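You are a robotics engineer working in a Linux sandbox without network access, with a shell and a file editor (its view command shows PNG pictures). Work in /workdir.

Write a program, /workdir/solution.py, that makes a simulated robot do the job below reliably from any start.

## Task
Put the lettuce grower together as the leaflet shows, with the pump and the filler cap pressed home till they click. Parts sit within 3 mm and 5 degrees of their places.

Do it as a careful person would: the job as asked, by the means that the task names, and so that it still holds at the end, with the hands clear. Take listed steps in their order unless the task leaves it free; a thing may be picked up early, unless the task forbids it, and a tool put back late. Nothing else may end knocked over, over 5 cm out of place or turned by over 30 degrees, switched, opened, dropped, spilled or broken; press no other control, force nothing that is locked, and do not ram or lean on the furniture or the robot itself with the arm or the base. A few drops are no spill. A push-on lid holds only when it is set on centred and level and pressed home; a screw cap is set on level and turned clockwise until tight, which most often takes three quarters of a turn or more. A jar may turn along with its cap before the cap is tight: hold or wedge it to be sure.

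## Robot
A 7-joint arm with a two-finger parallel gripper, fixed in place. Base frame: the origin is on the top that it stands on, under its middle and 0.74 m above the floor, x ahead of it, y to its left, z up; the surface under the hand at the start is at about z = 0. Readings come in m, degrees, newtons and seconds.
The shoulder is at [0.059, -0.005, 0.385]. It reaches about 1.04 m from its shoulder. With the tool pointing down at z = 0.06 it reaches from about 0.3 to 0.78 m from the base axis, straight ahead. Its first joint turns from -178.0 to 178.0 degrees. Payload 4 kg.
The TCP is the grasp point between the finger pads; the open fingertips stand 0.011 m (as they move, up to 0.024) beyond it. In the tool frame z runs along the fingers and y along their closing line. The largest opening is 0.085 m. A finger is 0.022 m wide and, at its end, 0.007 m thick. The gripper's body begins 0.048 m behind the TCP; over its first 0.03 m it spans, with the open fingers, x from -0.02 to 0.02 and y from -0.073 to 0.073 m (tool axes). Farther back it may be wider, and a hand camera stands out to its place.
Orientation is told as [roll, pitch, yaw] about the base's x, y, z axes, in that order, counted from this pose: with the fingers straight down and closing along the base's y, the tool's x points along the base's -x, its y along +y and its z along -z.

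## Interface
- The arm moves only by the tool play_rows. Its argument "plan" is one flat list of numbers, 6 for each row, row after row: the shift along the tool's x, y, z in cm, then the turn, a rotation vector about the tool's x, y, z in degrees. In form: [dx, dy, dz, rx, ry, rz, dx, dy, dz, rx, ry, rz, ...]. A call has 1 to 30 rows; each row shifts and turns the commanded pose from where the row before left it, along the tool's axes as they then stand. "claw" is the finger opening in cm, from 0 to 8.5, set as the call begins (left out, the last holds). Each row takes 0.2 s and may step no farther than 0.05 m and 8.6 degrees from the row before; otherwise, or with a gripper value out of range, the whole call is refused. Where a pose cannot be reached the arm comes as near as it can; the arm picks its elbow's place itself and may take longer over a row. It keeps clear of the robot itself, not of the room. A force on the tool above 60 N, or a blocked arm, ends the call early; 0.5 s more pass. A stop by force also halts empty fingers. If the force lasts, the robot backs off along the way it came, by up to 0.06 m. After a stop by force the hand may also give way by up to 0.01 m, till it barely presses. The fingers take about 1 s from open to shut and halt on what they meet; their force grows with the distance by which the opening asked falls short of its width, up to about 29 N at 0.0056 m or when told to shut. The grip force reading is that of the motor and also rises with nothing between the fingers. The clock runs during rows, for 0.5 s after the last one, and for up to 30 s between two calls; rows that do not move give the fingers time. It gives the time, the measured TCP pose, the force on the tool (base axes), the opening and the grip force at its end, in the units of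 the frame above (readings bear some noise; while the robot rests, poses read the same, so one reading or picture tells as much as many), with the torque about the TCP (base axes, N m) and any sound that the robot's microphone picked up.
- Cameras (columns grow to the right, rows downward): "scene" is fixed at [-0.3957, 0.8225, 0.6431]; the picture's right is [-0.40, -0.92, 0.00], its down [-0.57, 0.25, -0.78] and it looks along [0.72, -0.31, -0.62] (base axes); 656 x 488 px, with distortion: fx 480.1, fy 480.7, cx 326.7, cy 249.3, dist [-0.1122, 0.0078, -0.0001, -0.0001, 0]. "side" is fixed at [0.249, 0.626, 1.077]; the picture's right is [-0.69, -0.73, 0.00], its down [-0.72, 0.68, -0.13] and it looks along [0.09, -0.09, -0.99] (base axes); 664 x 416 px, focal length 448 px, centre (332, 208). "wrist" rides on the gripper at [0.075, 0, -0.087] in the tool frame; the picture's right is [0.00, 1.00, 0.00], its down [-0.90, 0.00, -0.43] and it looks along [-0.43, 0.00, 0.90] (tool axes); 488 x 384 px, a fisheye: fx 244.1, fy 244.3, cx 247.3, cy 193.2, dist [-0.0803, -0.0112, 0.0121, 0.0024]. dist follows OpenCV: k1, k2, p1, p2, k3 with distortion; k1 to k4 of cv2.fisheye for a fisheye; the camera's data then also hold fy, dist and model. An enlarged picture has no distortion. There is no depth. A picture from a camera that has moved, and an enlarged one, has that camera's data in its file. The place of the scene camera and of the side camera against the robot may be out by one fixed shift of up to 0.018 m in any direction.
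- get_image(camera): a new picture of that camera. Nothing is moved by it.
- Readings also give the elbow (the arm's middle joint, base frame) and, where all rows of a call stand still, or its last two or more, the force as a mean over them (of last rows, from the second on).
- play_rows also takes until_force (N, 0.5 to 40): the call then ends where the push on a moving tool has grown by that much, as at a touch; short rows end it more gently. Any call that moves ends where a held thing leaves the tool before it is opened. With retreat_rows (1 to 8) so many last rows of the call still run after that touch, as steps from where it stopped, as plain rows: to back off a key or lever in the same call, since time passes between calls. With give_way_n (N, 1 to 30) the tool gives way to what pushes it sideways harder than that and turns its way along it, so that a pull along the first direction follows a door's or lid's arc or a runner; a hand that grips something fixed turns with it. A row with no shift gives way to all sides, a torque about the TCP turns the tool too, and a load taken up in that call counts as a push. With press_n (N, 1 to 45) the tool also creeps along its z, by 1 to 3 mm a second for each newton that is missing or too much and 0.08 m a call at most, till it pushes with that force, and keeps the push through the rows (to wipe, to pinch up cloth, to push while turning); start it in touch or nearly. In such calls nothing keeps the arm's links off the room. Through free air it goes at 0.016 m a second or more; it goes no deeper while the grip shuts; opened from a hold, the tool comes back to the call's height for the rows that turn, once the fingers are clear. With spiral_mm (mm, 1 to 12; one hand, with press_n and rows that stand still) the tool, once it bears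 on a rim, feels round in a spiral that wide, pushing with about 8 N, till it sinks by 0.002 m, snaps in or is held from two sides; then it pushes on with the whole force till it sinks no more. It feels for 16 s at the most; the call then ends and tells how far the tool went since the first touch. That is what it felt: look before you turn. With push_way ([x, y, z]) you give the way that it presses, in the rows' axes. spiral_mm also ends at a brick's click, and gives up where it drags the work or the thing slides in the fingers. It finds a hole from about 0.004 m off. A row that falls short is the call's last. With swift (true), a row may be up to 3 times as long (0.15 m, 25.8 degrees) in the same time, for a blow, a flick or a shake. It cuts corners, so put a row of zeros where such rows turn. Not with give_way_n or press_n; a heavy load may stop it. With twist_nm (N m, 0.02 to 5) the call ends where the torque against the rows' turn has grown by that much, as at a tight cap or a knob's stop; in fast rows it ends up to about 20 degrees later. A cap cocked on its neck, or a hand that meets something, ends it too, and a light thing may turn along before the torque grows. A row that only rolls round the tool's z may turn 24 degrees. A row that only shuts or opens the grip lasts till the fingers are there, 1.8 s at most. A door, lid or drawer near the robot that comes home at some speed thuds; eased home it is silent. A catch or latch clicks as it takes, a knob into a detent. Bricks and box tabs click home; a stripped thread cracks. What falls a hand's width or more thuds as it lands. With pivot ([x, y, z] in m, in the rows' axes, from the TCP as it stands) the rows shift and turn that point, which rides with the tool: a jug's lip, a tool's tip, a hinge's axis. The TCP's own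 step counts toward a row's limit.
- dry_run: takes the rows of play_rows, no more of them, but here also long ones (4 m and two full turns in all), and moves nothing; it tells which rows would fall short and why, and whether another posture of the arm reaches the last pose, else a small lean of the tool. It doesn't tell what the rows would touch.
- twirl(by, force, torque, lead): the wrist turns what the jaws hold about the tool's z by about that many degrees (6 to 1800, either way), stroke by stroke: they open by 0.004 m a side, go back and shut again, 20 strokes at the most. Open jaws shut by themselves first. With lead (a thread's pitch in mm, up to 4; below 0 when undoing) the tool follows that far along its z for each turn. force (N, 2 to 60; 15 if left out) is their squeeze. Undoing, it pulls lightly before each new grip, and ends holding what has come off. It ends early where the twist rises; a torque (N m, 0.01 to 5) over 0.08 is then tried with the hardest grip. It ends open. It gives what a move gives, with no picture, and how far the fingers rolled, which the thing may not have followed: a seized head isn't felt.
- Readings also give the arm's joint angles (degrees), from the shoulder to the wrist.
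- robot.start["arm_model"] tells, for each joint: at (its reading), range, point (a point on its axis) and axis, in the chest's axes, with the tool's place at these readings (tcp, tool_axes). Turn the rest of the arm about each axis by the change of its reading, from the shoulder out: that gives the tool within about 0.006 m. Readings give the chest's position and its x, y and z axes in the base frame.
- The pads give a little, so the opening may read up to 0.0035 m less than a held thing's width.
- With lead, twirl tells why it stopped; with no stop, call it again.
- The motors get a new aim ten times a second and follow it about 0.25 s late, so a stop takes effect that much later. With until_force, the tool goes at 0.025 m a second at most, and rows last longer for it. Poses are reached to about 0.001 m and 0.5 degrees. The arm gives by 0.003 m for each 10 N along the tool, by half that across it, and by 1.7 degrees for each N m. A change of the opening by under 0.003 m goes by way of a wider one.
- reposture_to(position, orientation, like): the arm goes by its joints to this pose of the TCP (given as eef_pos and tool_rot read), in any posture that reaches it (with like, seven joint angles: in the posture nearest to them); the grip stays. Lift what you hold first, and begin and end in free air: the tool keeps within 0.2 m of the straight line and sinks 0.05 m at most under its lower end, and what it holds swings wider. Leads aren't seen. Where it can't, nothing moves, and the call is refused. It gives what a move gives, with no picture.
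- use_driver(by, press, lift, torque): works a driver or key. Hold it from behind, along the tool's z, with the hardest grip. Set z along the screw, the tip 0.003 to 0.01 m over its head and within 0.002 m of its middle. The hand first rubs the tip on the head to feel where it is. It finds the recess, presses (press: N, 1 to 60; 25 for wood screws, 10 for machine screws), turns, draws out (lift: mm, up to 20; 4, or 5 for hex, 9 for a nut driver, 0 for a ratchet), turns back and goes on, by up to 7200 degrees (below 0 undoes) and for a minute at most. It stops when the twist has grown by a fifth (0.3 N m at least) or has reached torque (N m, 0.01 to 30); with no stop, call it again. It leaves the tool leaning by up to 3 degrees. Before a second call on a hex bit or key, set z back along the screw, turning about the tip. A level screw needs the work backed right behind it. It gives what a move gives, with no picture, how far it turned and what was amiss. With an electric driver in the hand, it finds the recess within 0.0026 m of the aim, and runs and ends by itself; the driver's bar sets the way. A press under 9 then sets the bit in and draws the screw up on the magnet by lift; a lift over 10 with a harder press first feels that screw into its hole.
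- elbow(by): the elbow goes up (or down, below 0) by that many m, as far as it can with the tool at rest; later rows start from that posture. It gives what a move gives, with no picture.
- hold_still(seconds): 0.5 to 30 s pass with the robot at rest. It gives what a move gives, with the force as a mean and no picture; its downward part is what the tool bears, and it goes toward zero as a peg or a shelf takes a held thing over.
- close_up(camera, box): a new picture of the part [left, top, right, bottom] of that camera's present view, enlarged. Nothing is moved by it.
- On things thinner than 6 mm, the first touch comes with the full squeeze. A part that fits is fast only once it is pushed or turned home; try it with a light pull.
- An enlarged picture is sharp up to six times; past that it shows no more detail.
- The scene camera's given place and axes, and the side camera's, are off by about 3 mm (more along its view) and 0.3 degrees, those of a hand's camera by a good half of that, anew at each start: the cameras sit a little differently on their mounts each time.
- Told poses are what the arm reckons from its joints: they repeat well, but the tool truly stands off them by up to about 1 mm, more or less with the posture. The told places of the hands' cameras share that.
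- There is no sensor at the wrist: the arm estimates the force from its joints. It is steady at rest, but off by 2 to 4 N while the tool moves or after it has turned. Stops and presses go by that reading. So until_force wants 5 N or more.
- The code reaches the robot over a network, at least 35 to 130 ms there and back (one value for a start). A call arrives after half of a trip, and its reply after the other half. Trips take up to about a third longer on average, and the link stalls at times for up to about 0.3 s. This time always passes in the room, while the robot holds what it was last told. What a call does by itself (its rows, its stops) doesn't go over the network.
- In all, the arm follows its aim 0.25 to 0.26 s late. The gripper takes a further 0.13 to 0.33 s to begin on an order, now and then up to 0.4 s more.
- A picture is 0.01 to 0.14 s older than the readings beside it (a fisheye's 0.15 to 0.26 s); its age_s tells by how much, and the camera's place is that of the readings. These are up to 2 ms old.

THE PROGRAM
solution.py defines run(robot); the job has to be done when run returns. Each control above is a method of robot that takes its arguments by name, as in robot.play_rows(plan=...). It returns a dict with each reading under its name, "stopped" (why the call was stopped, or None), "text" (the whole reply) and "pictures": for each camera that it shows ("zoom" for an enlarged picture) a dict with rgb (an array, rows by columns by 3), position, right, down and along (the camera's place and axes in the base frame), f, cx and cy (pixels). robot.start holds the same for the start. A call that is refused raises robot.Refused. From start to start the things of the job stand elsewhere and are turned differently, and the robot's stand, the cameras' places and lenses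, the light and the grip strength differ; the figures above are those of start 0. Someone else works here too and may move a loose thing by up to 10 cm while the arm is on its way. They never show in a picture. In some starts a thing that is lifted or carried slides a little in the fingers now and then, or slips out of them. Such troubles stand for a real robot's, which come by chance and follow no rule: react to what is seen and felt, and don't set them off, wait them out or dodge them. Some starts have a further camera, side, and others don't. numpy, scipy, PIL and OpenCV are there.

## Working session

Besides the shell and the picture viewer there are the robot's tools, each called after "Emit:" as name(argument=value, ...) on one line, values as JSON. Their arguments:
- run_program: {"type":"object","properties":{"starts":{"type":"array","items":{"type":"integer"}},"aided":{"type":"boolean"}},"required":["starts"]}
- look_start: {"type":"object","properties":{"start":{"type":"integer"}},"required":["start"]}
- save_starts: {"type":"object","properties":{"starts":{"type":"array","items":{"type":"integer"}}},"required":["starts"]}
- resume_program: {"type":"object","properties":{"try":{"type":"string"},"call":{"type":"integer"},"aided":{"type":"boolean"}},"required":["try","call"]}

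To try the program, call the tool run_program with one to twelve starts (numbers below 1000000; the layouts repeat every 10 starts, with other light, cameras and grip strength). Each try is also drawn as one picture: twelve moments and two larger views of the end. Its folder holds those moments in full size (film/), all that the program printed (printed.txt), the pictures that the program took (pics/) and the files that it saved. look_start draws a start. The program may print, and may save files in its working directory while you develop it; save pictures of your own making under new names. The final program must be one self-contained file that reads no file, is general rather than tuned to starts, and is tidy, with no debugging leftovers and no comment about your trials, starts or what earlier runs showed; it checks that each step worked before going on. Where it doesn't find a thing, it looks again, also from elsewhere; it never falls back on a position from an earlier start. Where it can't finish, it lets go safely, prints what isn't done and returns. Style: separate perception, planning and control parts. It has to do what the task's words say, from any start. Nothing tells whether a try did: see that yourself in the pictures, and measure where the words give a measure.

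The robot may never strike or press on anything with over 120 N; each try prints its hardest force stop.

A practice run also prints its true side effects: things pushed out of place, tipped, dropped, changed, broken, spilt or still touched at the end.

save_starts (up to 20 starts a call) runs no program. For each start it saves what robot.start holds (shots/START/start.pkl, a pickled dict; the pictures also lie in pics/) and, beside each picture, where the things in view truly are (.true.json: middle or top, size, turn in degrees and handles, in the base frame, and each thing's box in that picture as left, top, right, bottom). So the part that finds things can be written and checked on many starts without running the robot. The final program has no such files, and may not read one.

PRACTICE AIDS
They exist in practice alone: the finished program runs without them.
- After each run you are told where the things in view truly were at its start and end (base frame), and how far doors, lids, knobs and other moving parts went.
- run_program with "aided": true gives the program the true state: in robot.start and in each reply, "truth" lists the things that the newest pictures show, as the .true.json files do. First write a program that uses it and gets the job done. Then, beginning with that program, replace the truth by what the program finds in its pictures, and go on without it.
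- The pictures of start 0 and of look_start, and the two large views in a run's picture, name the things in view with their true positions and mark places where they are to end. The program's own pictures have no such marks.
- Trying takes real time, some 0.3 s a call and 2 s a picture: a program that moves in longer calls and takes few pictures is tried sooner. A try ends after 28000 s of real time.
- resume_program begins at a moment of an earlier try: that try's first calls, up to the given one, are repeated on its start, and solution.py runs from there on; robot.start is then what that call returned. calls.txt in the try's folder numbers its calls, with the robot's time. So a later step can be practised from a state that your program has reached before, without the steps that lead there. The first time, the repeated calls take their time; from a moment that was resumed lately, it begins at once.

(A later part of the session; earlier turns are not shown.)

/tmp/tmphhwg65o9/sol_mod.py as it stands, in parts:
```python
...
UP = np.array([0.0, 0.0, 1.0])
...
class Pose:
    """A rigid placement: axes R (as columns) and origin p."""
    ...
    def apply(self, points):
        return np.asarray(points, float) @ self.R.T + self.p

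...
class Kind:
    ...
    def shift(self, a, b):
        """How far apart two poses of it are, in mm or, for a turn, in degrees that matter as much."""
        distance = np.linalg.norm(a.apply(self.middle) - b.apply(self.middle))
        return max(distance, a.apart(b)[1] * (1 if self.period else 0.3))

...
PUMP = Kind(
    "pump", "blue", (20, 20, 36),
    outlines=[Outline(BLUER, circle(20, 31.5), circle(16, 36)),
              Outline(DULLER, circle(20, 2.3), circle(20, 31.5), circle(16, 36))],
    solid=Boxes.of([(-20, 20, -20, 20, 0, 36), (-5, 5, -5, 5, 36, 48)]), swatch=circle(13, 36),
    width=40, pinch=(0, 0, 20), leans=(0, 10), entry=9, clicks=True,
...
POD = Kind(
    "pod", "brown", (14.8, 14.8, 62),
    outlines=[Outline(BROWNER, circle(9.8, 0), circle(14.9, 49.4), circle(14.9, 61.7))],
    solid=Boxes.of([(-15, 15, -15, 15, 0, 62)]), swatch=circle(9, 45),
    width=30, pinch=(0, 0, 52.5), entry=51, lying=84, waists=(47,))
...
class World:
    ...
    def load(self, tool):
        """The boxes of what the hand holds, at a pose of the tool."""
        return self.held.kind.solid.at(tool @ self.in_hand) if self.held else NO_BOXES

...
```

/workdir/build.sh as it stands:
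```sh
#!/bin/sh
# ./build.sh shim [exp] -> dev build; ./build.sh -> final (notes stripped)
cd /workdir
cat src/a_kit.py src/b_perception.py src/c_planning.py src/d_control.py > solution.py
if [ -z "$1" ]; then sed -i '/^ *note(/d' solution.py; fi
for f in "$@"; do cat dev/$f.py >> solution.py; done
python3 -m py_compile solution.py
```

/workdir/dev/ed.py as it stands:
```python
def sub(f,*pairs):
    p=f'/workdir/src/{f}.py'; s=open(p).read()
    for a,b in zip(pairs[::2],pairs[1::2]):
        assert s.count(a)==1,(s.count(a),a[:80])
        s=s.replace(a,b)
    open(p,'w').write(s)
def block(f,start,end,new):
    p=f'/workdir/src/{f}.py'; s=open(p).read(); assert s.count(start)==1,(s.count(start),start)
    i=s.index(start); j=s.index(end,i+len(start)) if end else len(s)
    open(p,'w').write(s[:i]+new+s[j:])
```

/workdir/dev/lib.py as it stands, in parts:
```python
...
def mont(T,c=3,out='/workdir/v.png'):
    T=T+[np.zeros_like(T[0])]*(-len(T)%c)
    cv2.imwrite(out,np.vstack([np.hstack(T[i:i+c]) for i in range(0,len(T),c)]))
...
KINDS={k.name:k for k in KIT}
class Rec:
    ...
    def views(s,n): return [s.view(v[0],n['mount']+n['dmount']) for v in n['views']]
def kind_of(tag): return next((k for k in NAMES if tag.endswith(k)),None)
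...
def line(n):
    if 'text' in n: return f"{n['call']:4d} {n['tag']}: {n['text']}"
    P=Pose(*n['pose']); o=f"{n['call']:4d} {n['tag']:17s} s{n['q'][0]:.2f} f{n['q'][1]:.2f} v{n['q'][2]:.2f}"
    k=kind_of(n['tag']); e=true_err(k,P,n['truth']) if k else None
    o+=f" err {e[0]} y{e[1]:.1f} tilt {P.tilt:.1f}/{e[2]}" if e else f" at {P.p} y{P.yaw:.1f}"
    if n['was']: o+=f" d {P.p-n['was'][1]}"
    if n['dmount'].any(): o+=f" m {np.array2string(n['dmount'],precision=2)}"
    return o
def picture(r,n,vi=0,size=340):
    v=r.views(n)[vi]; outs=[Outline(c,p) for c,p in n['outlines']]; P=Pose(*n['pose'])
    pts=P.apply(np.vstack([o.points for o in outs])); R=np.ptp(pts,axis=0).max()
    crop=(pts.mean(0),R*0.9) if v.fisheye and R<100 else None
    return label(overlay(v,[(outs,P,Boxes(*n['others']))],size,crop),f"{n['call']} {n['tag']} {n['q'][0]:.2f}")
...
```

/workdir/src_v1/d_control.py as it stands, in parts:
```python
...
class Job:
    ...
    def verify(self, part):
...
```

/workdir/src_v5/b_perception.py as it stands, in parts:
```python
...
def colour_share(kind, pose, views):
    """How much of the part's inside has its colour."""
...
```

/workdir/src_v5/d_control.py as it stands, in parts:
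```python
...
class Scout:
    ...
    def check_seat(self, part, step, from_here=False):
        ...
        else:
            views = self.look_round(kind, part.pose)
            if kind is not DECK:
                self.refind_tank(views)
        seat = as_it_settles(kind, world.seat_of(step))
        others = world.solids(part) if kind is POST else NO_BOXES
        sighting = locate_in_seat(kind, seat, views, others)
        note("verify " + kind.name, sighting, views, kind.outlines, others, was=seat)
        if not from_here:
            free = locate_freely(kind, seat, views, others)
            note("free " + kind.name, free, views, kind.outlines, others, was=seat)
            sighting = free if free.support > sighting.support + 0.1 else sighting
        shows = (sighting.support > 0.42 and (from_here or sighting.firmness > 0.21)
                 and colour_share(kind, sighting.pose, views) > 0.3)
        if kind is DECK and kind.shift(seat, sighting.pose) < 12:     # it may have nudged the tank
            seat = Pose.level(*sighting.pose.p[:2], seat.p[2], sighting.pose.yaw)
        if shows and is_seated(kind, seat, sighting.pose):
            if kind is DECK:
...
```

```bash
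cd /workdir; sed -n 420,810p src/d_control.py
```

```text
            return self.check_seat(part, step)
        elif shows:
            part.pose = sighting.pose
        else:
            world.lose(part)
        return part.step is step

    def examine(self, kind, patch, pose):
        """Looks closely for a part near a pose; gives a sighting that bears it out, or None."""
        views, solids = self.look_round(kind, pose), STAND + self.world.solids()
        sighting = locate_post(pose, views, solids) if kind is POST else identify(kind, patch, views, solids)
        note("found " + kind.name, sighting, views, kind.outlines_at(sighting.pose), solids)
        if not plausible(kind, sighting, views, NO_BOXES, 0.4) or self.world.knows(kind, sighting.pose):
            return None
        if kind.mouth and not kind.has_heading(sighting.pose):
            zoom = self.eye.zoom(views[-1], sighting.pose.apply(kind.points))
            sighting.pose = way_up(kind, sighting.pose, zoom)
        return sighting

    def take_stock(self, views):
        """Sees whether the small parts near where one was lost have been pushed or knocked over."""
        world = self.world
        for part in [part for part in world.parts if not part.step and not part.kind.period]:
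            if any(np.linalg.norm(part.pose.p - spot) < 130 for spot in world.trail):
                sighting = locate(part.kind, part.pose, views, span=14, others=world.solids(part))
                note("stock " + part.kind.name, sighting, views, part.kind.outlines_at(part.pose))
                if sighting.good(0.45):
                    part.pose = sighting.pose
                elif sighting.seen > 0.4:
                    world.parts.remove(part)

    def hunt_post(self):
        """Looks for the post, from higher than it can stand, till pictures from all sides agree."""
        world, views = self.world, []
        for spots in ([*world.trail, *world.on_board(BOARD_SIGHTS)], world.on_board(TABLE_SIGHTS)):
            views += self.tour(spots, CRUISE_HEIGHT + 45)
            for guess in find_post(views, world.floors(), world.obstacles())[:2]:
                note("guess post", guess, views, POST.outlines)
                nearer = self.look_round(POST, guess.pose)
                sighting = locate_post(guess.pose, nearer + views, world.obstacles())
                note("found post", sighting, nearer + views, POST.outlines)
                if sighting.good(0.6):
                    return world.parts.append(Part(POST, sighting.pose))

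    def hunt(self, kind):
        """Looks for a missing part, however it lies: where it was lost, then farther and farther."""
        world, tried = self.world, []
        if kind is POST:
            return self.hunt_post()
        for spots in filter(len, (world.trail, world.on_board(BOARD_SIGHTS), world.on_board(TABLE_SIGHTS))):
            views, sightings = self.tour(spots), []
            if spots is world.trail:
                self.take_stock(views)
            guesses = [(patch, guess) for patch, guess
                       in fallen_patches(kind, views, world.floors(), STAND + world.solids(), world.trail)
                       if all(patch.apart(other)[0] > 20 for other in tried)
                       and not world.knows(kind, guess.pose)]
            for patch, guess in guesses[:3]:
                if all(sighting.support < 0.65 for sighting in sightings):
                    note("guess " + kind.name, guess, views, kind.outlines_at(guess.pose))
                    tried.append(patch)
                    sightings += filter(None, [self.examine(kind, patch, guess.pose)])
            if sightings:
                best = max(sightings, key=lambda sighting: sighting.support)
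                return world.parts.append(Part(kind, best.pose))

    def confirm(self, part):
        """Sees how a part that was set down has come to rest."""
        kind, pose = part.kind, part.pose
        self.world.lose(part)
        patch = Pose.level(*pose.apply(kind.middle)[:2], kind.lowest(pose), pose.yaw)
        sighting = self.examine(kind, patch, pose)
        if sighting is None:
            raise Mishap(f"the {kind.name} has not stayed where it was set down")
        part.pose = sighting.pose
        self.world.parts.append(part)


class Job:
    """Puts the grower together, part by part, checking each step."""

    def __init__(self, robot):
        self.arm, self.world = Arm(robot), World()
        self.pilot = Pilot(self.arm, self.world)
        self.scout = Scout(self.arm, self.pilot, self.world)

    # ---- taking and leaving parts ---------------------------------------------

    def plan(self, part, seat, world):
        """Plans how to take a part; of the fallen post, either end may become the top."""
        arm = self.arm
        for _ in range(2):
            plan = plan_fetch(arm.kinematics, world, part, seat, arm.joints, arm.aim, arm.width)
            if plan or part.kind is not POST or POST.stands(part.pose):
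                return plan
            part.pose = POST.flipped(part.pose)

    def reach_for(self, part, seat):
        """Brings the open fingers round a part, looking again on the way in case it has moved."""
        arm, doubted = self.arm, False
        for _ in range(5):
            plan = self.plan(part, seat, self.world)
            if plan is None:
                return None
            handling, trip = plan
            self.pilot.take(trip, width=handling.grip.opening)
            hover = arm.aim
            shift = self.scout.refind(part)
            if shift < 15:
                goal = part.pose @ handling.grip.pose
                arm.settle(goal.at_height(hover.p[2]))
                if not arm.feel_to(goal, force=9, step=5) and arm.tool.p[2] < goal.p[2] + 4:
                    arm.follow([[arm.tool.moved(1.5 * UP)]])
                arm.rest()
                if arm.tool.p[2] < goal.p[2] + 6 and (doubted and shift < 2
                                                      or self.scout.between_fingers(part)):
                    return handling
                note("descent", arm.reply["stopped"])
                self.pilot.lift_to(hover.p[2])
            doubted = shift < 15
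        raise Mishap(f"the fingers cannot get round the {part.kind.name}")

    def take_hold(self, part, grip):
        arm, world = self.arm, self.world
        arm.set_fingers(0)
        if not -10 < arm.width - grip.width < 2.2:
            arm.set_fingers(grip.opening)
            self.pilot.lift_to(arm.tool.p[2] + hover_height(part.kind))
            raise Mishap(f"the fingers have not closed on the {part.kind.name}")
        world.held, world.in_hand = part, in_fingers(arm.tool.inverse() @ part.pose, grip)
        if part.kind is POST and POST.stands(part.pose):
            self.draw_out()

    def draw_out(self):
        """Eases the post up out of its holder, turning the hand a little where it binds."""
        arm, start = self.arm, self.arm.aim
        for turn in (0, 0, 2, -2, 4, -4, 6, -6):
            turned = start.nudged(self.world.held.pose, (0, 0, 0, 0, 0, turn))
            arm.follow([[turned.at_height(arm.tool.p[2])]], step=2)
            arm.feel_to(turned.moved((POST.entry + 5) * UP), force=7, step=4)
            self.pilot.check_hold()
            note("draw", f"{turn} {arm.tool.p[2] - start.p[2]:.1f} {arm.reply['contact_force']}")
            if arm.tool.p[2] > start.p[2] + POST.entry - 3:
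                return
        raise Mishap("the post sticks in its holder")

    def let_go(self, pose):
        part, self.world.held = self.world.held, None
        part.pose = pose
        self.arm.set_fingers(self.arm.width + RELEASE)
        self.pilot.follow([[self.arm.aim.moved(hover_height(part.kind) * UP)]])

    def set_down(self, pose):
        """Lowers the held part till it touches down at about this pose, and lets it go."""
        arm, kind = self.arm, self.world.held.kind
        goal = pose @ self.world.in_hand.inverse()
        self.pilot.travel(goal.moved(aiming_height(kind) * UP))
        if arm.feel_to(goal.moved(8 * UP), force=7, step=4):
            arm.feel_to(goal.moved(-10 * UP), force=6, step=1.5)
        self.pilot.check_hold()
        note("set down", f"{arm.tool.p[2] - goal.p[2]:.1f} {arm.reply['contact_force']}")
        self.let_go(pose)

    def clear_way(self, part, seat):
        """Stands a loose neighbour that hems in a part or its seat somewhere else."""
        others = self.world.in_the_way(part, seat)
        for other in others if self.plan(part, seat, self.world.without(others)) else ():
            handling = self.reach_for(other, None)
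            if handling:
                self.take_hold(other, handling.grip)
                return self.set_down(handling.rest)
        raise Mishap(f"no grip on the {part.kind.name} is free and within reach")

    def fetch(self, part, step):
        """Takes a part so that it can be fitted, first standing it up or freeing it if need be."""
        seat = self.world.seat_of(step)
        for _ in range(5):
            handling = self.reach_for(part, seat)
            if handling is None:
                self.clear_way(part, seat)
                continue
            self.take_hold(part, handling.grip)
            if handling.fits:
                return handling
            self.set_down(handling.rest)
            self.scout.confirm(part)
        raise Mishap(f"the {part.kind.name} cannot be taken the right way up")

    # ---- fitting parts ----------------------------------------------------------

    def line_up(self, step, yaw):
        """Brings the held part over its seat; gives the tool's pose at which it will be home."""
        kind, world, lift = step.kind, self.world, aiming_height(step.kind) * UP

        def home():
            return seated_tool(kind, world.seat_of(step), world.in_hand.inverse(), yaw)

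        for _ in range(4):
            if kind is DECK:
                self.pilot.travel(home().moved(lift + world.tank.R @ (0, -125, 0)))
                self.scout.refind_tank([self.scout.eye.look()], least=5)
            self.pilot.travel(home().moved(lift))
            view = self.scout.eye.look()
            self.scout.check_in_hand(view)
            if kind is not DECK:
                self.scout.refind_tank([view], least=0 if world.fitted(DECK) else 3.5)
            if kind is POST:
                self.scout.refind_socket(view)
            distance, angle = self.arm.aim.apart(home().moved(lift))
            if distance < 8 and angle < 3:
                return home()
        raise Mishap(f"the {kind.name} cannot be lined up")

    def lower_into(self, kind, goal, search):
        """Lowers the held part to its seat, feeling for it if asked; tells how proud it stands."""
        arm = self.arm
        arm.settle(goal.moved((kind.entry + 12) * UP))
        self.pilot.check_hold()
        arm.feel_to(goal.moved(-6 * UP), force=13 if kind.clicks else 7)
        if search and abs(arm.tool.p[2] - goal.p[2] - kind.entry) < 5:
            self.pilot.check_hold()
            arm.feel_round()
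            note("spiral", arm.reply["text"][-300:])
            arm.feel_to(arm.tool.at_height(goal.p[2] - 6), force=7)
        self.pilot.check_hold()
        return arm.tool.p[2] - goal.p[2]

    def insert(self, step, yaw):
        """Lines the held part up and lowers it till it is home.

        A spiral would turn the long post in the fingers, so it is aimed anew instead:
        the touch on the rim tells how high it is held, and later tries are a little aside.
        """
        kind, arm, world = step.kind, self.arm, self.world
        for attempt, aside in enumerate((0, 0, 2, -2, 4, -4)):
            try:
                goal = self.line_up(step, yaw)
            except Blocked:
                self.scout.refind_tank()
                continue
            if kind is POST:
                goal = goal.moved(aside * world.tank.R[:, 0])
            proud = self.lower_into(kind, goal, search=attempt and kind is not POST)
            note("insert", f"proud {proud:.1f} F {arm.reply['contact_force']} click {arm.clicked}")
            if -4.5 < proud < (25 if kind is POST else 3.5) or kind.clicks and arm.clicked:
                return
            if kind is POST and proud > kind.entry - 8:
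                world.in_hand = world.in_hand @ Pose(p=(kind.entry - 1 - proud) * UP)
            self.pilot.lift_to(goal.p[2] + aiming_height(kind))
        raise Mishap(f"the {kind.name} does not go into its place")

    def straighten_post(self, step):
        """Shifts the held hood along the tank till the post under it, which has play, is upright."""
        along = self.world.tank.R[:, 0]
        offset = ((self.world.tank @ step.seat).p - (self.arm.tool @ self.world.in_hand).p) @ along
        self.arm.follow([[self.arm.aim.moved(np.clip(offset, -3, 3) * along)]], step=1)

    def press_home(self, part, seat, force):
        """Presses on a part's top with the shut fingers."""
        arm = self.arm
        top = seat.apply(part.kind.points[:, 2].max() * UP)
        goal = Pose(hand_axes(self.world.tank.yaw + 180), top + fingertip(10) * UP)
        arm.set_fingers(0)
        self.pilot.travel(goal.moved(35 * UP))
        arm.feel_to(goal.moved(-(3 + 0.4 * force) * UP), force=force)
        note("press", f"{arm.tool.p[2] - goal.p[2]:.1f} {arm.reply['contact_force']} {arm.clicked}")
        self.pilot.lift_to(goal.p[2] + 60)
        arm.set_fingers(60)

    def finish_seating(self, part, step):
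        """Presses a part that has not clicked, or the post where it stands proud."""
        seat = self.world.seat_of(step)
        if part.step and part.kind.clicks and not self.arm.clicked:
            for force in (25, 40):
                if not self.arm.clicked:
                    self.press_home(part, seat, force)
            self.scout.check_seat(part, step)
        elif part.kind is POST and part in self.world.loose(POST) and part.pose.tilt < 4:
            self.press_home(part, part.pose, 15)
            self.scout.check_seat(part, step)
        part.clicked = self.arm.clicked

    def do_step(self, step):
        kind, world = step.kind, self.world
        if world.missing(kind):
            self.scout.hunt(kind)
        if not world.loose(kind):
            raise Mishap(f"no loose {kind.name} is to be seen")
        part = world.next_part(kind)
        self.arm.clicked = False
        if kind is DECK:
            self.scout.refind_tank(self.scout.look_round(TANK, world.tank))
        try:
            handling = self.fetch(part, step)
        except Mishap:
            if not world.held and part in world.parts:
                world.lose(part)
            raise
        self.insert(step, handling.place.yaw)
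        if kind is HOOD:
            self.straighten_post(step)
        self.let_go(world.seat_of(step))
        self.scout.check_seat(part, step, from_here=True)
        self.finish_seating(part, step)
        if not part.step:
            raise Mishap(f"the {kind.name} does not sit in its place")

    # ---- the job as a whole -----------------------------------------------------

    def after_slip(self):
        """Sees where a part that has left the fingers is, and whether it has knocked a dome off."""
        world, part, spot = self.world, self.world.held, self.arm.tool.p
        step = world.open_steps()[0]
        world.held = None
        world.lose(part, spot)
        self.arm.set_fingers(5)
        self.pilot.lift_to(spot[2] + 40)
        self.pilot.rise()
        self.arm.set_fingers(MAX_OPENING)
        if part.kind is step.kind and np.linalg.norm((world.seat_of(step).p - spot)[:2]) < 60:
            found = Part(part.kind, part.pose)
            world.parts.append(found)
            self.scout.check_seat(found, step)
            self.finish_seating(found, step)
        if world.missing(part.kind):
            self.scout.hunt(part.kind)
        for dome in () if world.missing(POST) else world.fitted(DOME):
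            self.scout.check_seat(dome, dome.step)

    def empty_hand(self):
        """Sets down whatever a step that went wrong has left in the fingers."""
        arm, world = self.arm, self.world
        arm.rest()
        if self.pilot.has_lost_hold():
            return self.after_slip()
        grip, lift = world.in_hand.inverse(), aiming_height(world.held.kind) * UP
        places = (pose for pose in parking_places(world, arm.aim, arm.width)
                  if self.pilot.plan_trip((pose @ grip).moved(lift)))
        self.set_down(next(places, world.held.pose))

    def advance(self):
        """Does what is next."""
        if self.world.held:
            return self.empty_hand()
        self.pilot.shun_mast()
        if not self.world.surveyed:
            self.scout.survey()
        else:
            self.do_step(self.world.open_steps()[0])

    def withdraw(self):
        """Leaves anything still held on what is under it, and takes the hand clear."""
        arm = self.arm
        try:
            if self.world.held:
                arm.feel_to(arm.aim.at_height(0), force=6, step=4)
                self.let_go(arm.tool @ self.world.in_hand)
            self.pilot.rise()
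        except (Mishap, arm.robot.Refused) as mishap:
            print("The hand is not clear:", mishap)

    def report(self):
        steps = self.world.open_steps()
        if steps:
            print("Not fitted:", ", ".join(step.kind.name for step in steps))
        for part in self.world.fitted():
            if part.kind.clicks and not part.clicked:
                print(f"The {part.kind.name} is in its place, but no click was heard.")
        if not steps:
            print("The grower is put together.")

    def run(self):
        failures = {}
        while self.world.open_steps() and max(failures.values(), default=0) < 7:
            step = self.world.open_steps()[0]
            try:
                self.advance()
            except Exception as mishap:     # a refused call or a degenerate fit is a setback too
                note("mishap", str(mishap))
                print(f"Setback with the {step.kind.name}: {mishap}")
                failures[step] = failures.get(step, 0) + 1
                self.arm.aim = self.arm.tool
        self.withdraw()
        self.report()


def run(robot):
    Job(robot).run()
```

```bash
cd /workdir; cat dev/lib.py dev/shim.py dev/show.py; sed -n 235,285p src/b_perception.py
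```

```text
import sys,pickle,time,json
src=''.join(open(f'/workdir/src/{n}.py').read() for n in('a_kit','b_perception','c_planning','d_control'))
import os,tempfile
_d=tempfile.mkdtemp(); open(_d+'/sol_mod.py','w').write(src); sys.path.insert(0,_d)
from sol_mod import *
import sol_mod as S
np.set_printoptions(precision=1,suppress=True,linewidth=160)
def toolpose(pos,rot): return Pose(Rotation.from_euler('xyz',rot,degrees=True).as_matrix()@FINGERS_DOWN,np.array(pos)*1000)
def oldview(p,mount): return View(p,toolpose(*p['tool'][:2]),p['tool'][2]*1000,mount)
def overlay(view,items,size=488,crop=None):
    im=np.ascontiguousarray(np.asarray(view.picture['rgb'])[...,::-1]); im=np.clip((im/255.)**0.7*255,0,255).astype(np.uint8)
    x0,y0,w=0,0,max(im.shape[:2])
    if crop is not None:
        c=view.project(crop[0]); w=2*crop[1]*view.focal/np.linalg.norm(crop[0]-view.camera.p); x0,y0=c[0]-w/2,c[1]-w/2
    k=size/w
    im=cv2.warpAffine(im,np.array([[k,0,-x0*k],[0,k,-y0*k]]),(size,size),flags=cv2.INTER_CUBIC)
    for it in items:
        outs,pose=it[:2]; others=it[2] if len(it)>2 else NO_BOXES
        for o in outs:
            sp,n,_=silhouette(o,pose,view,others)
            if len(sp)<3: continue
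            off,g=find_edges(view,sp,n,o.cue,1.5)
            ok=np.abs(np.nan_to_num(off,nan=99))<np.maximum(1,0.55*np.linalg.norm(g,axis=1))
            for u,gd in zip((view.project(sp)-[x0,y0])*k,ok): cv2.circle(im,tuple(int(round(t)) for t in u),1 if size>300 else 0,(255,255,0) if gd else (255,0,255),-1)
    return im
def mont(T,c=3,out='/workdir/v.png'):
    T=T+[np.zeros_like(T[0])]*(-len(T)%c)
    cv2.imwrite(out,np.vstack([np.hstack(T[i:i+c]) for i in range(0,len(T),c)]))
def label(im,t): cv2.putText(im,t,(3,14),0,0.45,(0,255,255)); return im
def fmt(s): return f'({s.pose.p[0]:.1f},{s.pose.p[1]:.1f},{s.pose.p[2]:.1f} y{s.pose.yaw:.1f}) s{s.support:.2f} f{s.firmness:.2f} v{s.seen:.2f}'
NAMES={'tank':'grower tank','pump':'water pump','deck':'grow deck','filler cap':'filler cap','basket':'net basket','pod':'seed pod','dome':'clear dome','post':'lamp post','hood':'lamp hood'}
CENTRE={'tank':(0,13,39),'pump':(0,0,24),'deck':(0,0,15),'filler cap':(0,0,8),'basket':(0,0,27.5),'pod':(0,0,31),'dome':(0,0,19),'post':(0,0,110),'hood':(0,31,12.3)}
KINDS={k.name:k for k in KIT}
class Rec:
    def __init__(s,run):
        import glob
        s.dir=sorted(glob.glob(f'/workdir/runs/{run}*'))[0]; s.d=pickle.load(open(s.dir+'/rec.pkl','rb')); s.calls=s.d['calls']; s.notes=s.d['notes']
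    def reply(s,i):
        r=dict(s.calls[i][2] if i is not None else s.d['start'])
        if r.get('pictures'): r['pictures']={k:{**p,'rgb':cv2.imdecode(p['rgb'],1)} for k,p in r['pictures'].items()}
        return r
    def view(s,i,mount=None):
        r=s.reply(i); p=list(r['pictures'].values())[0]; p['call']=i
        j=i
        while j>=0 and 'eef_pos' not in s.calls[j][2]: j-=1
        q=s.calls[j][2] if j>=0 else s.d['start']
        return View(p,toolpose(q['eef_pos'],q['tool_rot']),q['width']*1000,s.mount() if mount is None else mount)
    def mount(s): return [n['mount'] for n in s.notes if 'mount' in n][-1].copy()
    def views(s,n): return [s.view(v[0],n['mount']+n['dmount']) for v in n['views']]
def kind_of(tag): return next((k for k in NAMES if tag.endswith(k)),None)
def true_err(name,pose,truth):
    c=pose.apply(CENTRE[name]); L=[t for t in truth or [] if t['name']==NAMES[name]]
    if not L: return None
    t=min(L,key=lambda t:np.linalg.norm(np.array(t['centre'])*1000-c))
    return c-np.array(t['centre'])*1000,wrap(pose.yaw-t['yaw'],KINDS[name].period) if KINDS[name].period else 0,t['tilt']
def line(n):
    if 'text' in n: return f"{n['call']:4d} {n['tag']}: {n['text']}"
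    P=Pose(*n['pose']); o=f"{n['call']:4d} {n['tag']:17s} s{n['q'][0]:.2f} f{n['q'][1]:.2f} v{n['q'][2]:.2f}"
    k=kind_of(n['tag']); e=true_err(k,P,n['truth']) if k else None
    o+=f" err {e[0]} y{e[1]:.1f} tilt {P.tilt:.1f}/{e[2]}" if e else f" at {P.p} y{P.yaw:.1f}"
    if n['was']: o+=f" d {P.p-n['was'][1]}"
    if n['dmount'].any(): o+=f" m {np.array2string(n['dmount'],precision=2)}"
    return o
def picture(r,n,vi=0,size=340):
    v=r.views(n)[vi]; outs=[Outline(c,p) for c,p in n['outlines']]; P=Pose(*n['pose'])
    pts=P.apply(np.vstack([o.points for o in outs])); R=np.ptp(pts,axis=0).max()
    crop=(pts.mean(0),R*0.9) if v.fisheye and R<100 else None
    return label(overlay(v,[(outs,P,Boxes(*n['others']))],size,crop),f"{n['call']} {n['tag']} {n['q'][0]:.2f}")
def world_of(n):
    s=n['snap']; P=lambda p:p and Pose(*p); w=World(); w.tank,w.first_tank=P(s['tank']),P(s.get('first',s['tank']))
    w.parts=[Part(KINDS[k],P(a),None if st is None else w.steps[st]) for k,a,st,*h in s['parts']]
    w.held=next((p for p,q in zip(w.parts,s['parts']) if q[3]),None); w.in_hand=P(s['in_hand']); return w
S.note=lambda *a,**k:None


# ---- development shim ----
import sys, pickle, traceback, time as _time
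REC = dict(calls=[], notes=[])
_STATE = dict(truth={}, job=None)


class _Recorder:
    def __init__(self, robot):
        self._r = robot; self.start = robot.start; self.Refused = robot.Refused
        REC['start'] = self._slim(robot.start)

    def _slim(self, r):
        r = dict(r)
        if 'pictures' in r:
            r['pictures'] = {k: {**p, 'rgb': cv2.imencode('.png', np.ascontiguousarray(p['rgb']), [cv2.IMWRITE_PNG_COMPRESSION, 1])[1]} for k, p in r['pictures'].items()}
        return r

    def __getattr__(self, name):
        def call(**kw):
            r = getattr(self._r, name)(**kw)
            for p in (r.get('pictures') or {}).values(): p['call'] = len(REC['calls'])
            if r.get('truth') and r.get('pictures'): _STATE['truth'] = r['truth']
            REC['calls'].append((name, kw, self._slim(r)))
            if r.get('heard') or (r.get('stopped') and 'until_force' not in kw):
                note('event', f"{name} heard={r.get('heard')} stopped={str(r.get('stopped'))[:120]} w={r.get('width')} at={r.get('eef_pos')}")
            return r
        return call


def _snapshot(job):
    P = lambda p: p and (p.R.copy(), p.p.copy()); w = job.world
    return dict(tank=P(w.tank), first=P(w.first_tank), parts=[(p.kind.name, P(p.pose), p.step and w.steps.index(p.step), p is w.held) for p in w.parts],
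                in_hand=P(w.in_hand), aim=P(job.arm.aim), mount=job.scout.eye.mount.copy())


def _restore(job, snap):
    P = lambda p: p and Pose(*p); w = job.world
    kinds = {k.name: k for k in KIT}
    w.tank, w.first_tank = P(snap['tank']), P(snap['first'])
    w.parts = [Part(kinds[n], P(a), None if s is None else w.steps[s]) for n, a, s, h in snap['parts']]
    w.held = next((p for p, s in zip(w.parts, snap['parts']) if s[3]), None)
    w.in_hand = P(snap['in_hand']); job.scout.eye.mount[:] = snap['mount']


def note(tag, s=None, views=(), outlines=None, others=NO_BOXES, was=None):
    d = dict(tag=tag, call=len(REC['calls']), truth=_STATE['truth'])
    if isinstance(s, Sighting):
        box = lambda b: (b.R, b.centre, b.half)
        d.update(pose=(s.pose.R, s.pose.p), q=(s.support, s.firmness, s.seen), mount=_STATE['job'].scout.eye.mount.copy(), dmount=s.mount,
                 views=[(v.picture.get('call'), v.tool.R, v.tool.p) for v in views], outlines=[(o.cue, o.points) for o in outlines], others=box(others),
                 was=None if was is None else (was.R, was.p))
    else:
        d['text'] = str(s)
    d['snap'] = _snapshot(_STATE['job'])
    REC['notes'].append(d)
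    if tag == 'mishap':
        print(len(REC['calls']), end=' ')
        if not isinstance(sys.exc_info()[1], Mishap): print(traceback.format_exc()[-700:])
        _STATE['job'].arm.robot.get_image(camera='scene')
        _STATE['job'].arm.robot.get_image(camera='wrist')


def run(robot):
    job = _STATE['job'] = Job(_Recorder(robot))
    try:
        globals().get('experiment', Job.run)(job)
    except Exception:
        print(traceback.format_exc()[-900:])
    finally:
        REC['end'] = robot.get_image(camera='scene').get('truth')
        pickle.dump(REC, open('rec.pkl', 'wb'))
from lib import *
import re
r=Rec(sys.argv[1]); pat=sys.argv[2] if len(sys.argv)>2 else '.'
N=[n for n in r.notes if re.search(pat,f"{n['call']} {n['tag']}")]
for n in N: print(line(n))
if len(sys.argv)>3:
    c=int(sys.argv[3]); mont([picture(r,n,vi,min(680,1380//c)) for n in N if 'pose' in n for vi in (range(len(n['views'])) if len(sys.argv)>4 else [0])],c)
print('calls',len(r.calls),'time',[c[2].get('time_s') for c in r.calls if c[2].get('time_s')][-1])
        count += len(spots)
    return score / count


def level_frame(kind, pose):
    return Pose.level(*pose.apply(kind.middle), pose.yaw)


def locate(kind, pose, views, span=10, turn=8, others=NO_BOXES):
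    """Finds a part that has been shifted on its level by a few mm and degrees from a pose."""
    outlines, frame, turns = kind.outlines_at(pose), level_frame(kind, pose), kind.has_heading(pose)
    twists = twist_grid((span, 2), (span, 2), 0, 0, 0, turns and (turn, 1.5))
    best = twists[sweep(outlines[:5], pose, views, twists, frame, others).argmax()]
    return fit(outlines, pose.nudged(frame, best), views, (10, 10, 0, 0, 0, 10 * turns),
               frame.moved(frame.R @ best[:3]), others)


def locate_tank(pose, views):
    """Finds the tank near a pose or turned round, which only its socket and pump seat tell apart."""
    sightings = [locate(TANK, pose @ Pose.level(0, 0, 0, flip), views) for flip in (0, 180)]
    return max(sightings, key=lambda sighting: fit(TANK.outlines[2:], sighting.pose, views,
                                                   play=(2, 2, 0, 0, 0, 1)).support)


def locate_freely(kind, pose, views, others=NO_BOXES):
    """Finds a part near a pose that may also be raised or tilted; it takes views from two sides."""
    outlines, spins = kind.outlines_at(pose), bool(kind.period)
    for step in (4.0, 2.0):
        shift, turn = (3 * step, step), (2 * step * 60 / max(20, kind.size[0], kind.size[2] / 2), 0)
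        turn = (turn[0], turn[0] / 2)
        for twists in (twist_grid(shift, shift, shift, 0, 0, 0),
                       twist_grid(0, 0, (step, step), turn, turn, spins and turn)):
            frame = pose @ Pose(p=kind.middle)
            score = sweep(outlines[:5], pose, views, twists, frame, others, depth=step * 0.75)
            pose = pose.nudged(frame, twists[(score - 0.001 * np.abs(twists).sum(1)).argmax()])
    return fit(outlines, pose, views, (5, 5, 5, 5, 5, 5 * spins), pose @ Pose(p=kind.middle), others)


def locate_in_seat(kind, seat, views, others):
    """Finds a part that is within a few mm and degrees of its seat."""
    return fit(kind.outlines, seat, views, (3, 3, 3, 2, 2, 2 * bool(kind.period)), others=others)


def is_seated(kind, seat, pose):
    """Whether a fitted pose is at the seat, as nearly as the camera can tell."""
    top = kind.size[2] * UP
    shift = pose.apply(top) - seat.apply(top)
    tilt = np.degrees(np.arccos(min(1.0, pose.R[:, 2] @ seat.R[:, 2])))
    return np.hypot(*shift[:2]) < 4.5 and abs(shift[2]) < 3.3 and tilt < (3 if kind.period else 5)
```

```bash
cd /workdir/dev; cat > t_verify.py <<'EOF'
from lib import *
import glob
rows={}
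for d in sorted(glob.glob('/workdir/runs/0[4-6]*/rec.pkl')):
    run=d.split('/')[-2]
    if int(run[:3])<48: continue
    try: D=pickle.load(open(d,'rb'))
    except Exception as e: print(run,e); continue
    for n in D['notes']:
        if n['tag'].startswith('verify') and n.get('was'):
            k=KINDS[kind_of(n['tag'])]; P=Pose(*n['pose']); W=Pose(*n['was']); top=k.size[2]*UP
            sh=P.apply(top)-W.apply(top); tilt=np.degrees(np.arccos(min(1,P.R[:,2]@W.R[:,2])))
            rows.setdefault(k.name,[]).append((np.hypot(*sh[:2]),sh[2],tilt,n['q'][0],len(n['views']),run,n['call']))
pickle.dump(rows,open('/tmp/verify.pkl','wb'))
for k,R in rows.items():
    for nv in sorted({r[4] for r in R}):
        A=np.array([r[:4] for r in R if r[4]==nv])
        print(k,'views',nv,'n',len(A))
        for i,t in enumerate(('xy','z','tilt','sup')): print('    ',t,np.round(np.percentile(A[:,i],[0,5,25,50,75,95,100]),2).tolist())
EOF
time python3 t_verify.py
```

```text
pump views 1 n 40
     xy [0.13, 0.19, 0.46, 0.66, 0.92, 1.33, 1.56]
     z [-3.58, -3.0, -2.39, -1.68, -1.15, -0.6, -0.42]
     tilt [0.03, 0.23, 0.37, 0.52, 0.7, 1.09, 1.5]
     sup [0.59, 0.62, 0.66, 0.68, 0.7, 0.71, 0.74]
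pump views 2 n 1
     xy [0.17, 0.17, 0.17, 0.17, 0.17, 0.17, 0.17]
     z [-2.73, -2.73, -2.73, -2.73, -2.73, -2.73, -2.73]
     tilt [1.06, 1.06, 1.06, 1.06, 1.06, 1.06, 1.06]
     sup [0.53, 0.53, 0.53, 0.53, 0.53, 0.53, 0.53]
deck views 1 n 39
     xy [0.04, 0.12, 0.26, 0.36, 0.5, 0.66, 0.74]
     z [-1.34, -0.74, -0.33, -0.1, 0.15, 0.39, 0.41]
     tilt [0.13, 0.22, 0.34, 0.45, 0.6, 0.91, 1.32]
     sup [0.72, 0.74, 0.77, 0.79, 0.81, 0.85, 0.87]
filler cap views 1 n 31
     xy [0.74, 0.92, 1.36, 1.61, 1.74, 1.95, 2.02]
     z [0.97, 1.12, 1.47, 1.75, 2.19, 2.34, 2.39]
     tilt [0.29, 0.39, 0.55, 0.91, 1.11, 1.34, 1.85]
     sup [0.82, 0.86, 0.93, 0.95, 0.97, 0.99, 1.0]
basket views 1 n 90
     xy [0.06, 0.11, 0.46, 0.65, 1.08, 1.5, 2.0]
     z [-1.94, -1.58, -1.05, -0.75, -0.53, -0.1, 0.2]
     tilt [0.47, 0.78, 1.03, 1.27, 1.47, 1.84, 2.11]
     sup [0.87, 0.91, 0.94, 0.96, 0.99, 1.0, 1.0]
pod views 1 n 90
     xy [0.08, 0.38, 0.89, 1.35, 1.91, 2.73, 3.9]
     z [-1.5, -1.23, -0.37, -0.01, 0.4, 0.88, 1.37]
     tilt [0.11, 0.22, 0.61, 0.87, 1.48, 2.13, 3.0]
     sup [0.47, 0.49, 0.54, 0.61, 0.67, 0.72, 0.77]
pod views 2 n 1
     xy [1.04, 1.04, 1.04, 1.04, 1.04, 1.04, 1.04]
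     z [-5.67, -5.67, -5.67, -5.67, -5.67, -5.67, -5.67]
     tilt [1.09, 1.09, 1.09, 1.09, 1.09, 1.09, 1.09]
     sup [0.51, 0.51, 0.51, 0.51, 0.51, 0.51, 0.51]
dome views 1 n 90
     xy [0.12, 0.15, 0.45, 0.67, 0.9, 1.24, 1.55]
     z [-0.71, -0.24, 0.12, 0.42, 0.71, 1.02, 1.48]
     tilt [0.01, 0.05, 0.19, 0.3, 0.46, 0.88, 1.29]
     sup [0.78, 0.81, 0.9, 0.94, 0.96, 0.97, 0.98]
dome views 2 n 2
     xy [0.72, 0.77, 0.98, 1.23, 1.48, 1.68, 1.73]
     z [-0.74, -0.71, -0.63, -0.52, -0.42, -0.33, -0.31]
     tilt [0.87, 0.87, 0.87, 0.88, 0.88, 0.88, 0.89]
     sup [0.94, 0.94, 0.94, 0.94, 0.94, 0.95, 0.95]
post views 4 n 31
     xy [0.05, 0.16, 0.5, 0.77, 1.17, 1.59, 2.31]
     z [-1.0, -0.39, -0.07, 0.15, 0.49, 0.75, 0.96]
     tilt [0.02, 0.05, 0.11, 0.22, 0.34, 0.45, 0.55]
     sup [0.8, 0.81, 0.84, 0.87, 0.88, 0.9, 0.92]
hood views 1 n 31
     xy [0.46, 1.03, 1.83, 2.11, 2.45, 2.84, 3.21]
     z [0.15, 0.57, 0.95, 1.22, 1.46, 1.63, 2.05]
     tilt [0.45, 0.48, 0.89, 1.09, 1.42, 1.93, 3.0]
     sup [0.69, 0.72, 0.75, 0.79, 0.84, 0.87, 0.92]
real	0m4.096s
user	0m2.478s
sys	0m0.922s
```

```bash
cd /workdir/dev; python3 - <<'EOF'
from ed import *
sub('b_perception','''    """Whether a fitted pose is at the seat, as nearly as the camera can tell."""''',
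'''    """Whether a fitted pose is at the seat, as nearly as the camera can tell.

    Nothing can sink below its seat, but a dark part that merges with its shadow seems to.
    """''',
'''abs(shift[2]) < 3.3 and tilt''','''-6 < shift[2] < 3.3 and tilt''')
sub('d_control','''        if not from_here:
            free = locate_freely''','''        if not from_here and not (kind.clicks and self.arm.clicked):     # a catch holds it level
            free = locate_freely''')
EOF
cd /workdir; diff -r src src_v5; python3 - <<'EOF'
import pickle
R=pickle.load(open('/tmp/verify.pkl','rb'))
print([r for r in R['pod'] if r[4]==2], [r for r in R['hood'] if r[2]>2])
EOF
cat dev/x3.py
```

```text
diff -r src/b_perception.py src_v5/b_perception.py
279,282c279
<     """Whether a fitted pose is at the seat, as nearly as the camera can tell.
< 
<     Nothing can sink below its seat, but a dark part that merges with its shadow seems to.
<     """
---
>     """Whether a fitted pose is at the seat, as nearly as the camera can tell."""
286c283
<     return np.hypot(*shift[:2]) < 4.5 and -6 < shift[2] < 3.3 and tilt < (3 if kind.period else 5)
---
>     return np.hypot(*shift[:2]) < 4.5 and abs(shift[2]) < 3.3 and tilt < (3 if kind.period else 5)
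diff -r src/d_control.py src_v5/d_control.py
407c407
<         if not from_here and not (kind.clicks and self.arm.clicked):     # a catch holds it level
---
>         if not from_here:
[(np.float64(1.0436860991120656), np.float64(-5.666732322615417), np.float64(1.0915331544863527), np.float64(0.5076923076923077), 2, '061_start39136', 202)] [(np.float64(0.45703348479279426), np.float64(0.6194259748715467), np.float64(2.9959307580005685), np.float64(0.6851441241685144), 1, '050_start65', 70)]

# experiment: drop parts in mid-carry
DROPS = [DECK]
def experiment(job):
    rec = job.arm.robot; w = job.world
    rng = np.random.default_rng(int(np.asarray(rec.start['pictures']['wrist']['rgb']).sum()) + SEED)
    todo = [w.steps[rng.choice([i for i, s in enumerate(w.steps) if s.kind is k])] for k in DROPS]
    play = rec.play_rows
    def play_rows(plan, **kw):
        n = len(plan) // 6; steps = w.open_steps()
        if w.held and steps and steps[0] in todo and n > 7 and not kw:
            todo.remove(steps[0]); k = int(rng.integers(2, n - 1))
            play(plan=plan[:6 * k])
            play(plan=plan[6 * k:6 * min(n, k + 4)], claw=min(8.5, job.arm.width / 10 + 0.6))
            r = dict(play(plan=[0] * 6, claw=0)); r['stopped'] = 'the held thing left the tool'
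            rec.get_image(camera='scene'); note('dropped', f'{w.held.kind.name} row {k}/{n}')
            return r
        return play(plan=plan, **kw)
    rec.play_rows = play_rows
    if LAST: w.steps[:] = w.steps[:LAST]
    job.run()
SEED = 5; LAST = 2
```

```bash
cd /workdir/dev; python3 show.py 061_start39136 '^(1[6-9][0-9]|2[0-5][0-9]) ' | cut -c1-200; cat ../runs/061_start39136/printed.txt
```

```text
 160 insert: proud -0.2 F [0.5, -1.5, 0.4] click False
 163 verify pod        s0.72 f0.30 v1.00 at [332.1 258.9  57.1] y180.0 d [ 0.9  0.6 -0.9]
 165 refind pod        s1.00 f1.00 v1.00 at [646.9 293.2  12. ] y-180.0
 171 between pod       s0.96 f0.90 v1.00 at [647.1 293.5  12. ] y-180.0
 174 rough pod         s0.93 f0.66 v0.75 at [401.7 258.3 126.3] y-179.8 d [ 1.2  0.6 -1.4]
 175 firm pod          s0.77 f0.85 v0.75 at [400.5 258.3 127.7] y-179.8 d [-0.   0.6  0. ]
 175 held pod          s0.91 f0.83 v0.74 at [401.7 258.3 127.8] y-179.7 d [1.2 0.6 0.1]
 175 base deck         s0.82 f0.78 v0.48 at [372.9 258.5  82. ] y-179.9
 178 insert: proud 0.2 F [1.0, 0.1, 0.2] click False
 181 verify pod        s0.71 f0.27 v1.00 at [401.4 259.2  56.8] y-179.9 d [ 0.5  0.7 -1.2]
 183 refind pod        s0.90 f0.80 v1.00 at [726.7 293.5  12. ] y-180.0
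 189 between pod       s0.92 f0.76 v1.00 at [727.1 293.3  12. ] y-180.0
 191 event: play_rows heard=thud stopped=stopped in row 17: the held thing left the tool; the commanded pose is now the measured one w=0.0 at=[0.4664, 0.2572, 0.2015]
 191 mishap: the pod has left the fingers
 202 base deck         s0.93 f0.93 v0.51 at [372.9 258.6  82. ] y180.0
 202 verify pod        s0.51 f0.11 v1.00 at [471.6 259.   52.3] y179.9 d [ 0.7  0.5 -5.7]
 202 free pod          s0.61 f0.44 v1.00 at [474.6 255.7  51.9] y179.7 d [ 3.6 -2.9 -6.1]
 206 stock dome        s0.64 f0.60 v1.00 at [453.8 403.   12. ] y-180.0
 206 stock dome        s0.49 f0.47 v1.00 at [537.6 403.7  12. ] y-180.0
 206 guess pod         s1.00 f1.00 v1.00 at [549.2 275.   21.7] y15.9
 210 found pod         s0.99 f0.96 v1.00 at [548.8 275.   21.7] y16.1
 212 refind pod        s0.88 f0.82 v1.00 at [548.9 275.2  21.7] y15.8
 218 between pod       s0.95 f0.84 v1.00 at [549.3 275.   21.7] y15.7
 224 set down: -0.4 [0.9, -1.8, 1.0]
 230 found pod         s0.96 f0.91 v1.00 at [287.  392.7  21.7] y30.7
 234 refind pod        s0.87 f0.66 v1.00 at [287.6 393.6  21.7] y30.2
 240 between pod       s0.99 f0.94 v1.00 at [287.7 393.4  21.7] y30.6
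 246 set down: 2.0 [-0.2, -1.2, 0.5]
 252 found pod         s1.00 f1.00 v1.00 at [201.  408.4  12. ] y-0.0
 254 refind pod        s0.97 f0.94 v1.00 at [200.3 407.8  12. ] y-0.0
calls 392 time 667.9
191 Setback with the pod: the pod has left the fingers
The grower is put together.
```

```bash
cd /workdir/dev; python3 - <<'EOF'
from ed import *
sub('b_perception','''    """Whether a fitted pose is at the seat, as nearly as the camera can tell.

    Nothing can sink below its seat, but a dark part that merges with its shadow seems to.
    """''','''    """Whether a fitted pose is at the seat, as nearly as the camera can tell."""''',
'''    return np.hypot(*shift[:2]) < 4.5 and -6 < shift[2] < 3.3 and tilt''',
'''    sunk = 6 if kind is PUMP else 3.3       # the dark pump merges with its shadow and so seems low
    return np.hypot(*shift[:2]) < 4.5 and -sunk < shift[2] < 3.3 and tilt''')
EOF
cat > t_empty.py <<'EOF'
from lib import *
r=Rec('061_start39136')
T=[]
for n in r.notes:
    if n['tag'] in('verify pod','free pod'):
        V=r.views(n); P=Pose(*n['pose'])
        print(line(n), 'colour %.2f'%colour_share(POD,P,V))
        if n['call'] in (181,202): T+=[picture(r,n,i,340) for i in range(len(V))]
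mont(T,3)
EOF
python3 t_empty.py; grep -n "def colour_share" -A22 ../src/b_perception.py
```

```text
 163 verify pod        s0.72 f0.30 v1.00 at [332.1 258.9  57.1] y180.0 d [ 0.9  0.6 -0.9] colour 1.00
 181 verify pod        s0.71 f0.27 v1.00 at [401.4 259.2  56.8] y-179.9 d [ 0.5  0.7 -1.2] colour 1.00
 202 verify pod        s0.51 f0.11 v1.00 at [471.6 259.   52.3] y179.9 d [ 0.7  0.5 -5.7] colour 0.00
 202 free pod          s0.61 f0.44 v1.00 at [474.6 255.7  51.9] y179.7 d [ 3.6 -2.9 -6.1] colour 0.00
 272 verify pod        s0.61 f0.14 v1.00 at [470.4 257.7  58.5] y180.0 d [-0.1 -0.6  0.5] colour 1.00
451:def colour_share(kind, pose, views):
452-    """How much of the part's inside has its colour."""
453-    if kind.colour == "metal":
454-        return 1.0
455-    inside = pose.apply(kind.swatch)
456-    shares = [view.match(kind.colour, inside[None])[0][view.sees(inside)]
457-              for view in views]
458-    shares = np.concatenate(shares)
459-    return shares.mean() if len(shares) else 0.0
460-
461-
462-def is_hidden(kind, pose, view, others):
463-    """Whether other things stand between the camera and much of a part."""
464-    return others.hide(view.camera.p, pose.apply(kind.points)).mean() > 0.4
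465-
466-
467-def plausible(kind, sighting, views, solids, support):
468-    """Whether a sighting shows well, has the part's colour and is not inside something else."""
469-    return (sighting.good(support) and kind.solid.at(sighting.pose).gap(solids) > -8
470-            and (sighting.support > 0.75 or colour_share(kind, sighting.pose, views) > 0.3))
471-
472-
473-def search(kind, views, area, foot=BOARD_TOP, others=NO_BOXES):
```

View /workdir/v.png

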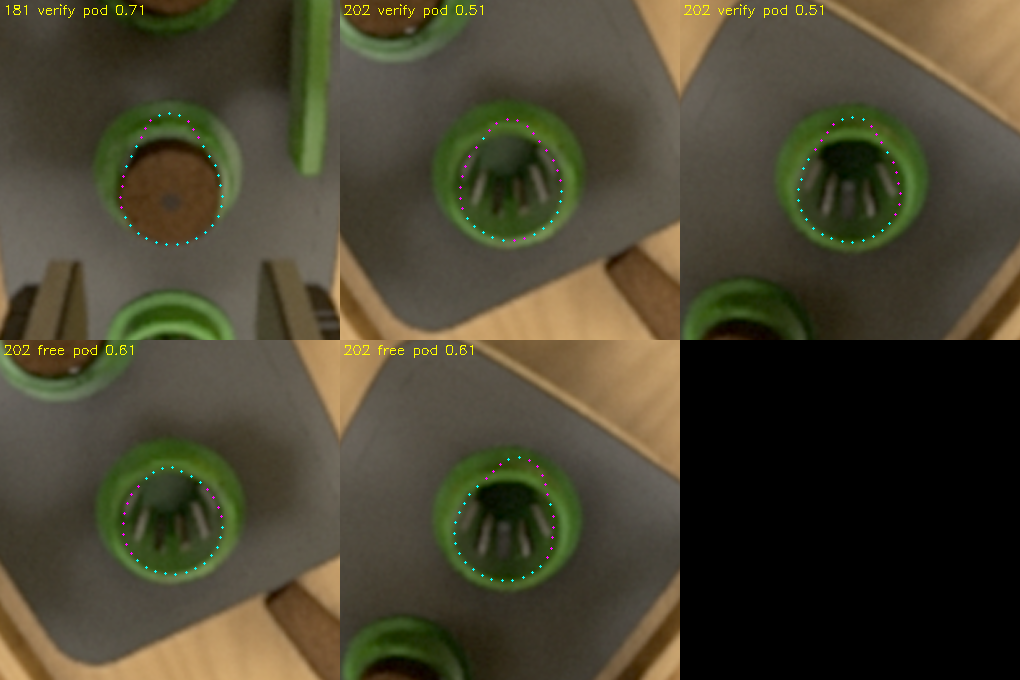

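```bash
cd /workdir; ./build.sh; cp solution.py final_v6.py; cp -r src src_v6; grep -n "note(" solution.py; awk 'length>110' solution.py | wc -l; python3 -m pyflakes solution.py 2>&1 | head; wc -l solution.py
```

```text
0
python3.13: No module named pyflakes
2413 solution.py
```

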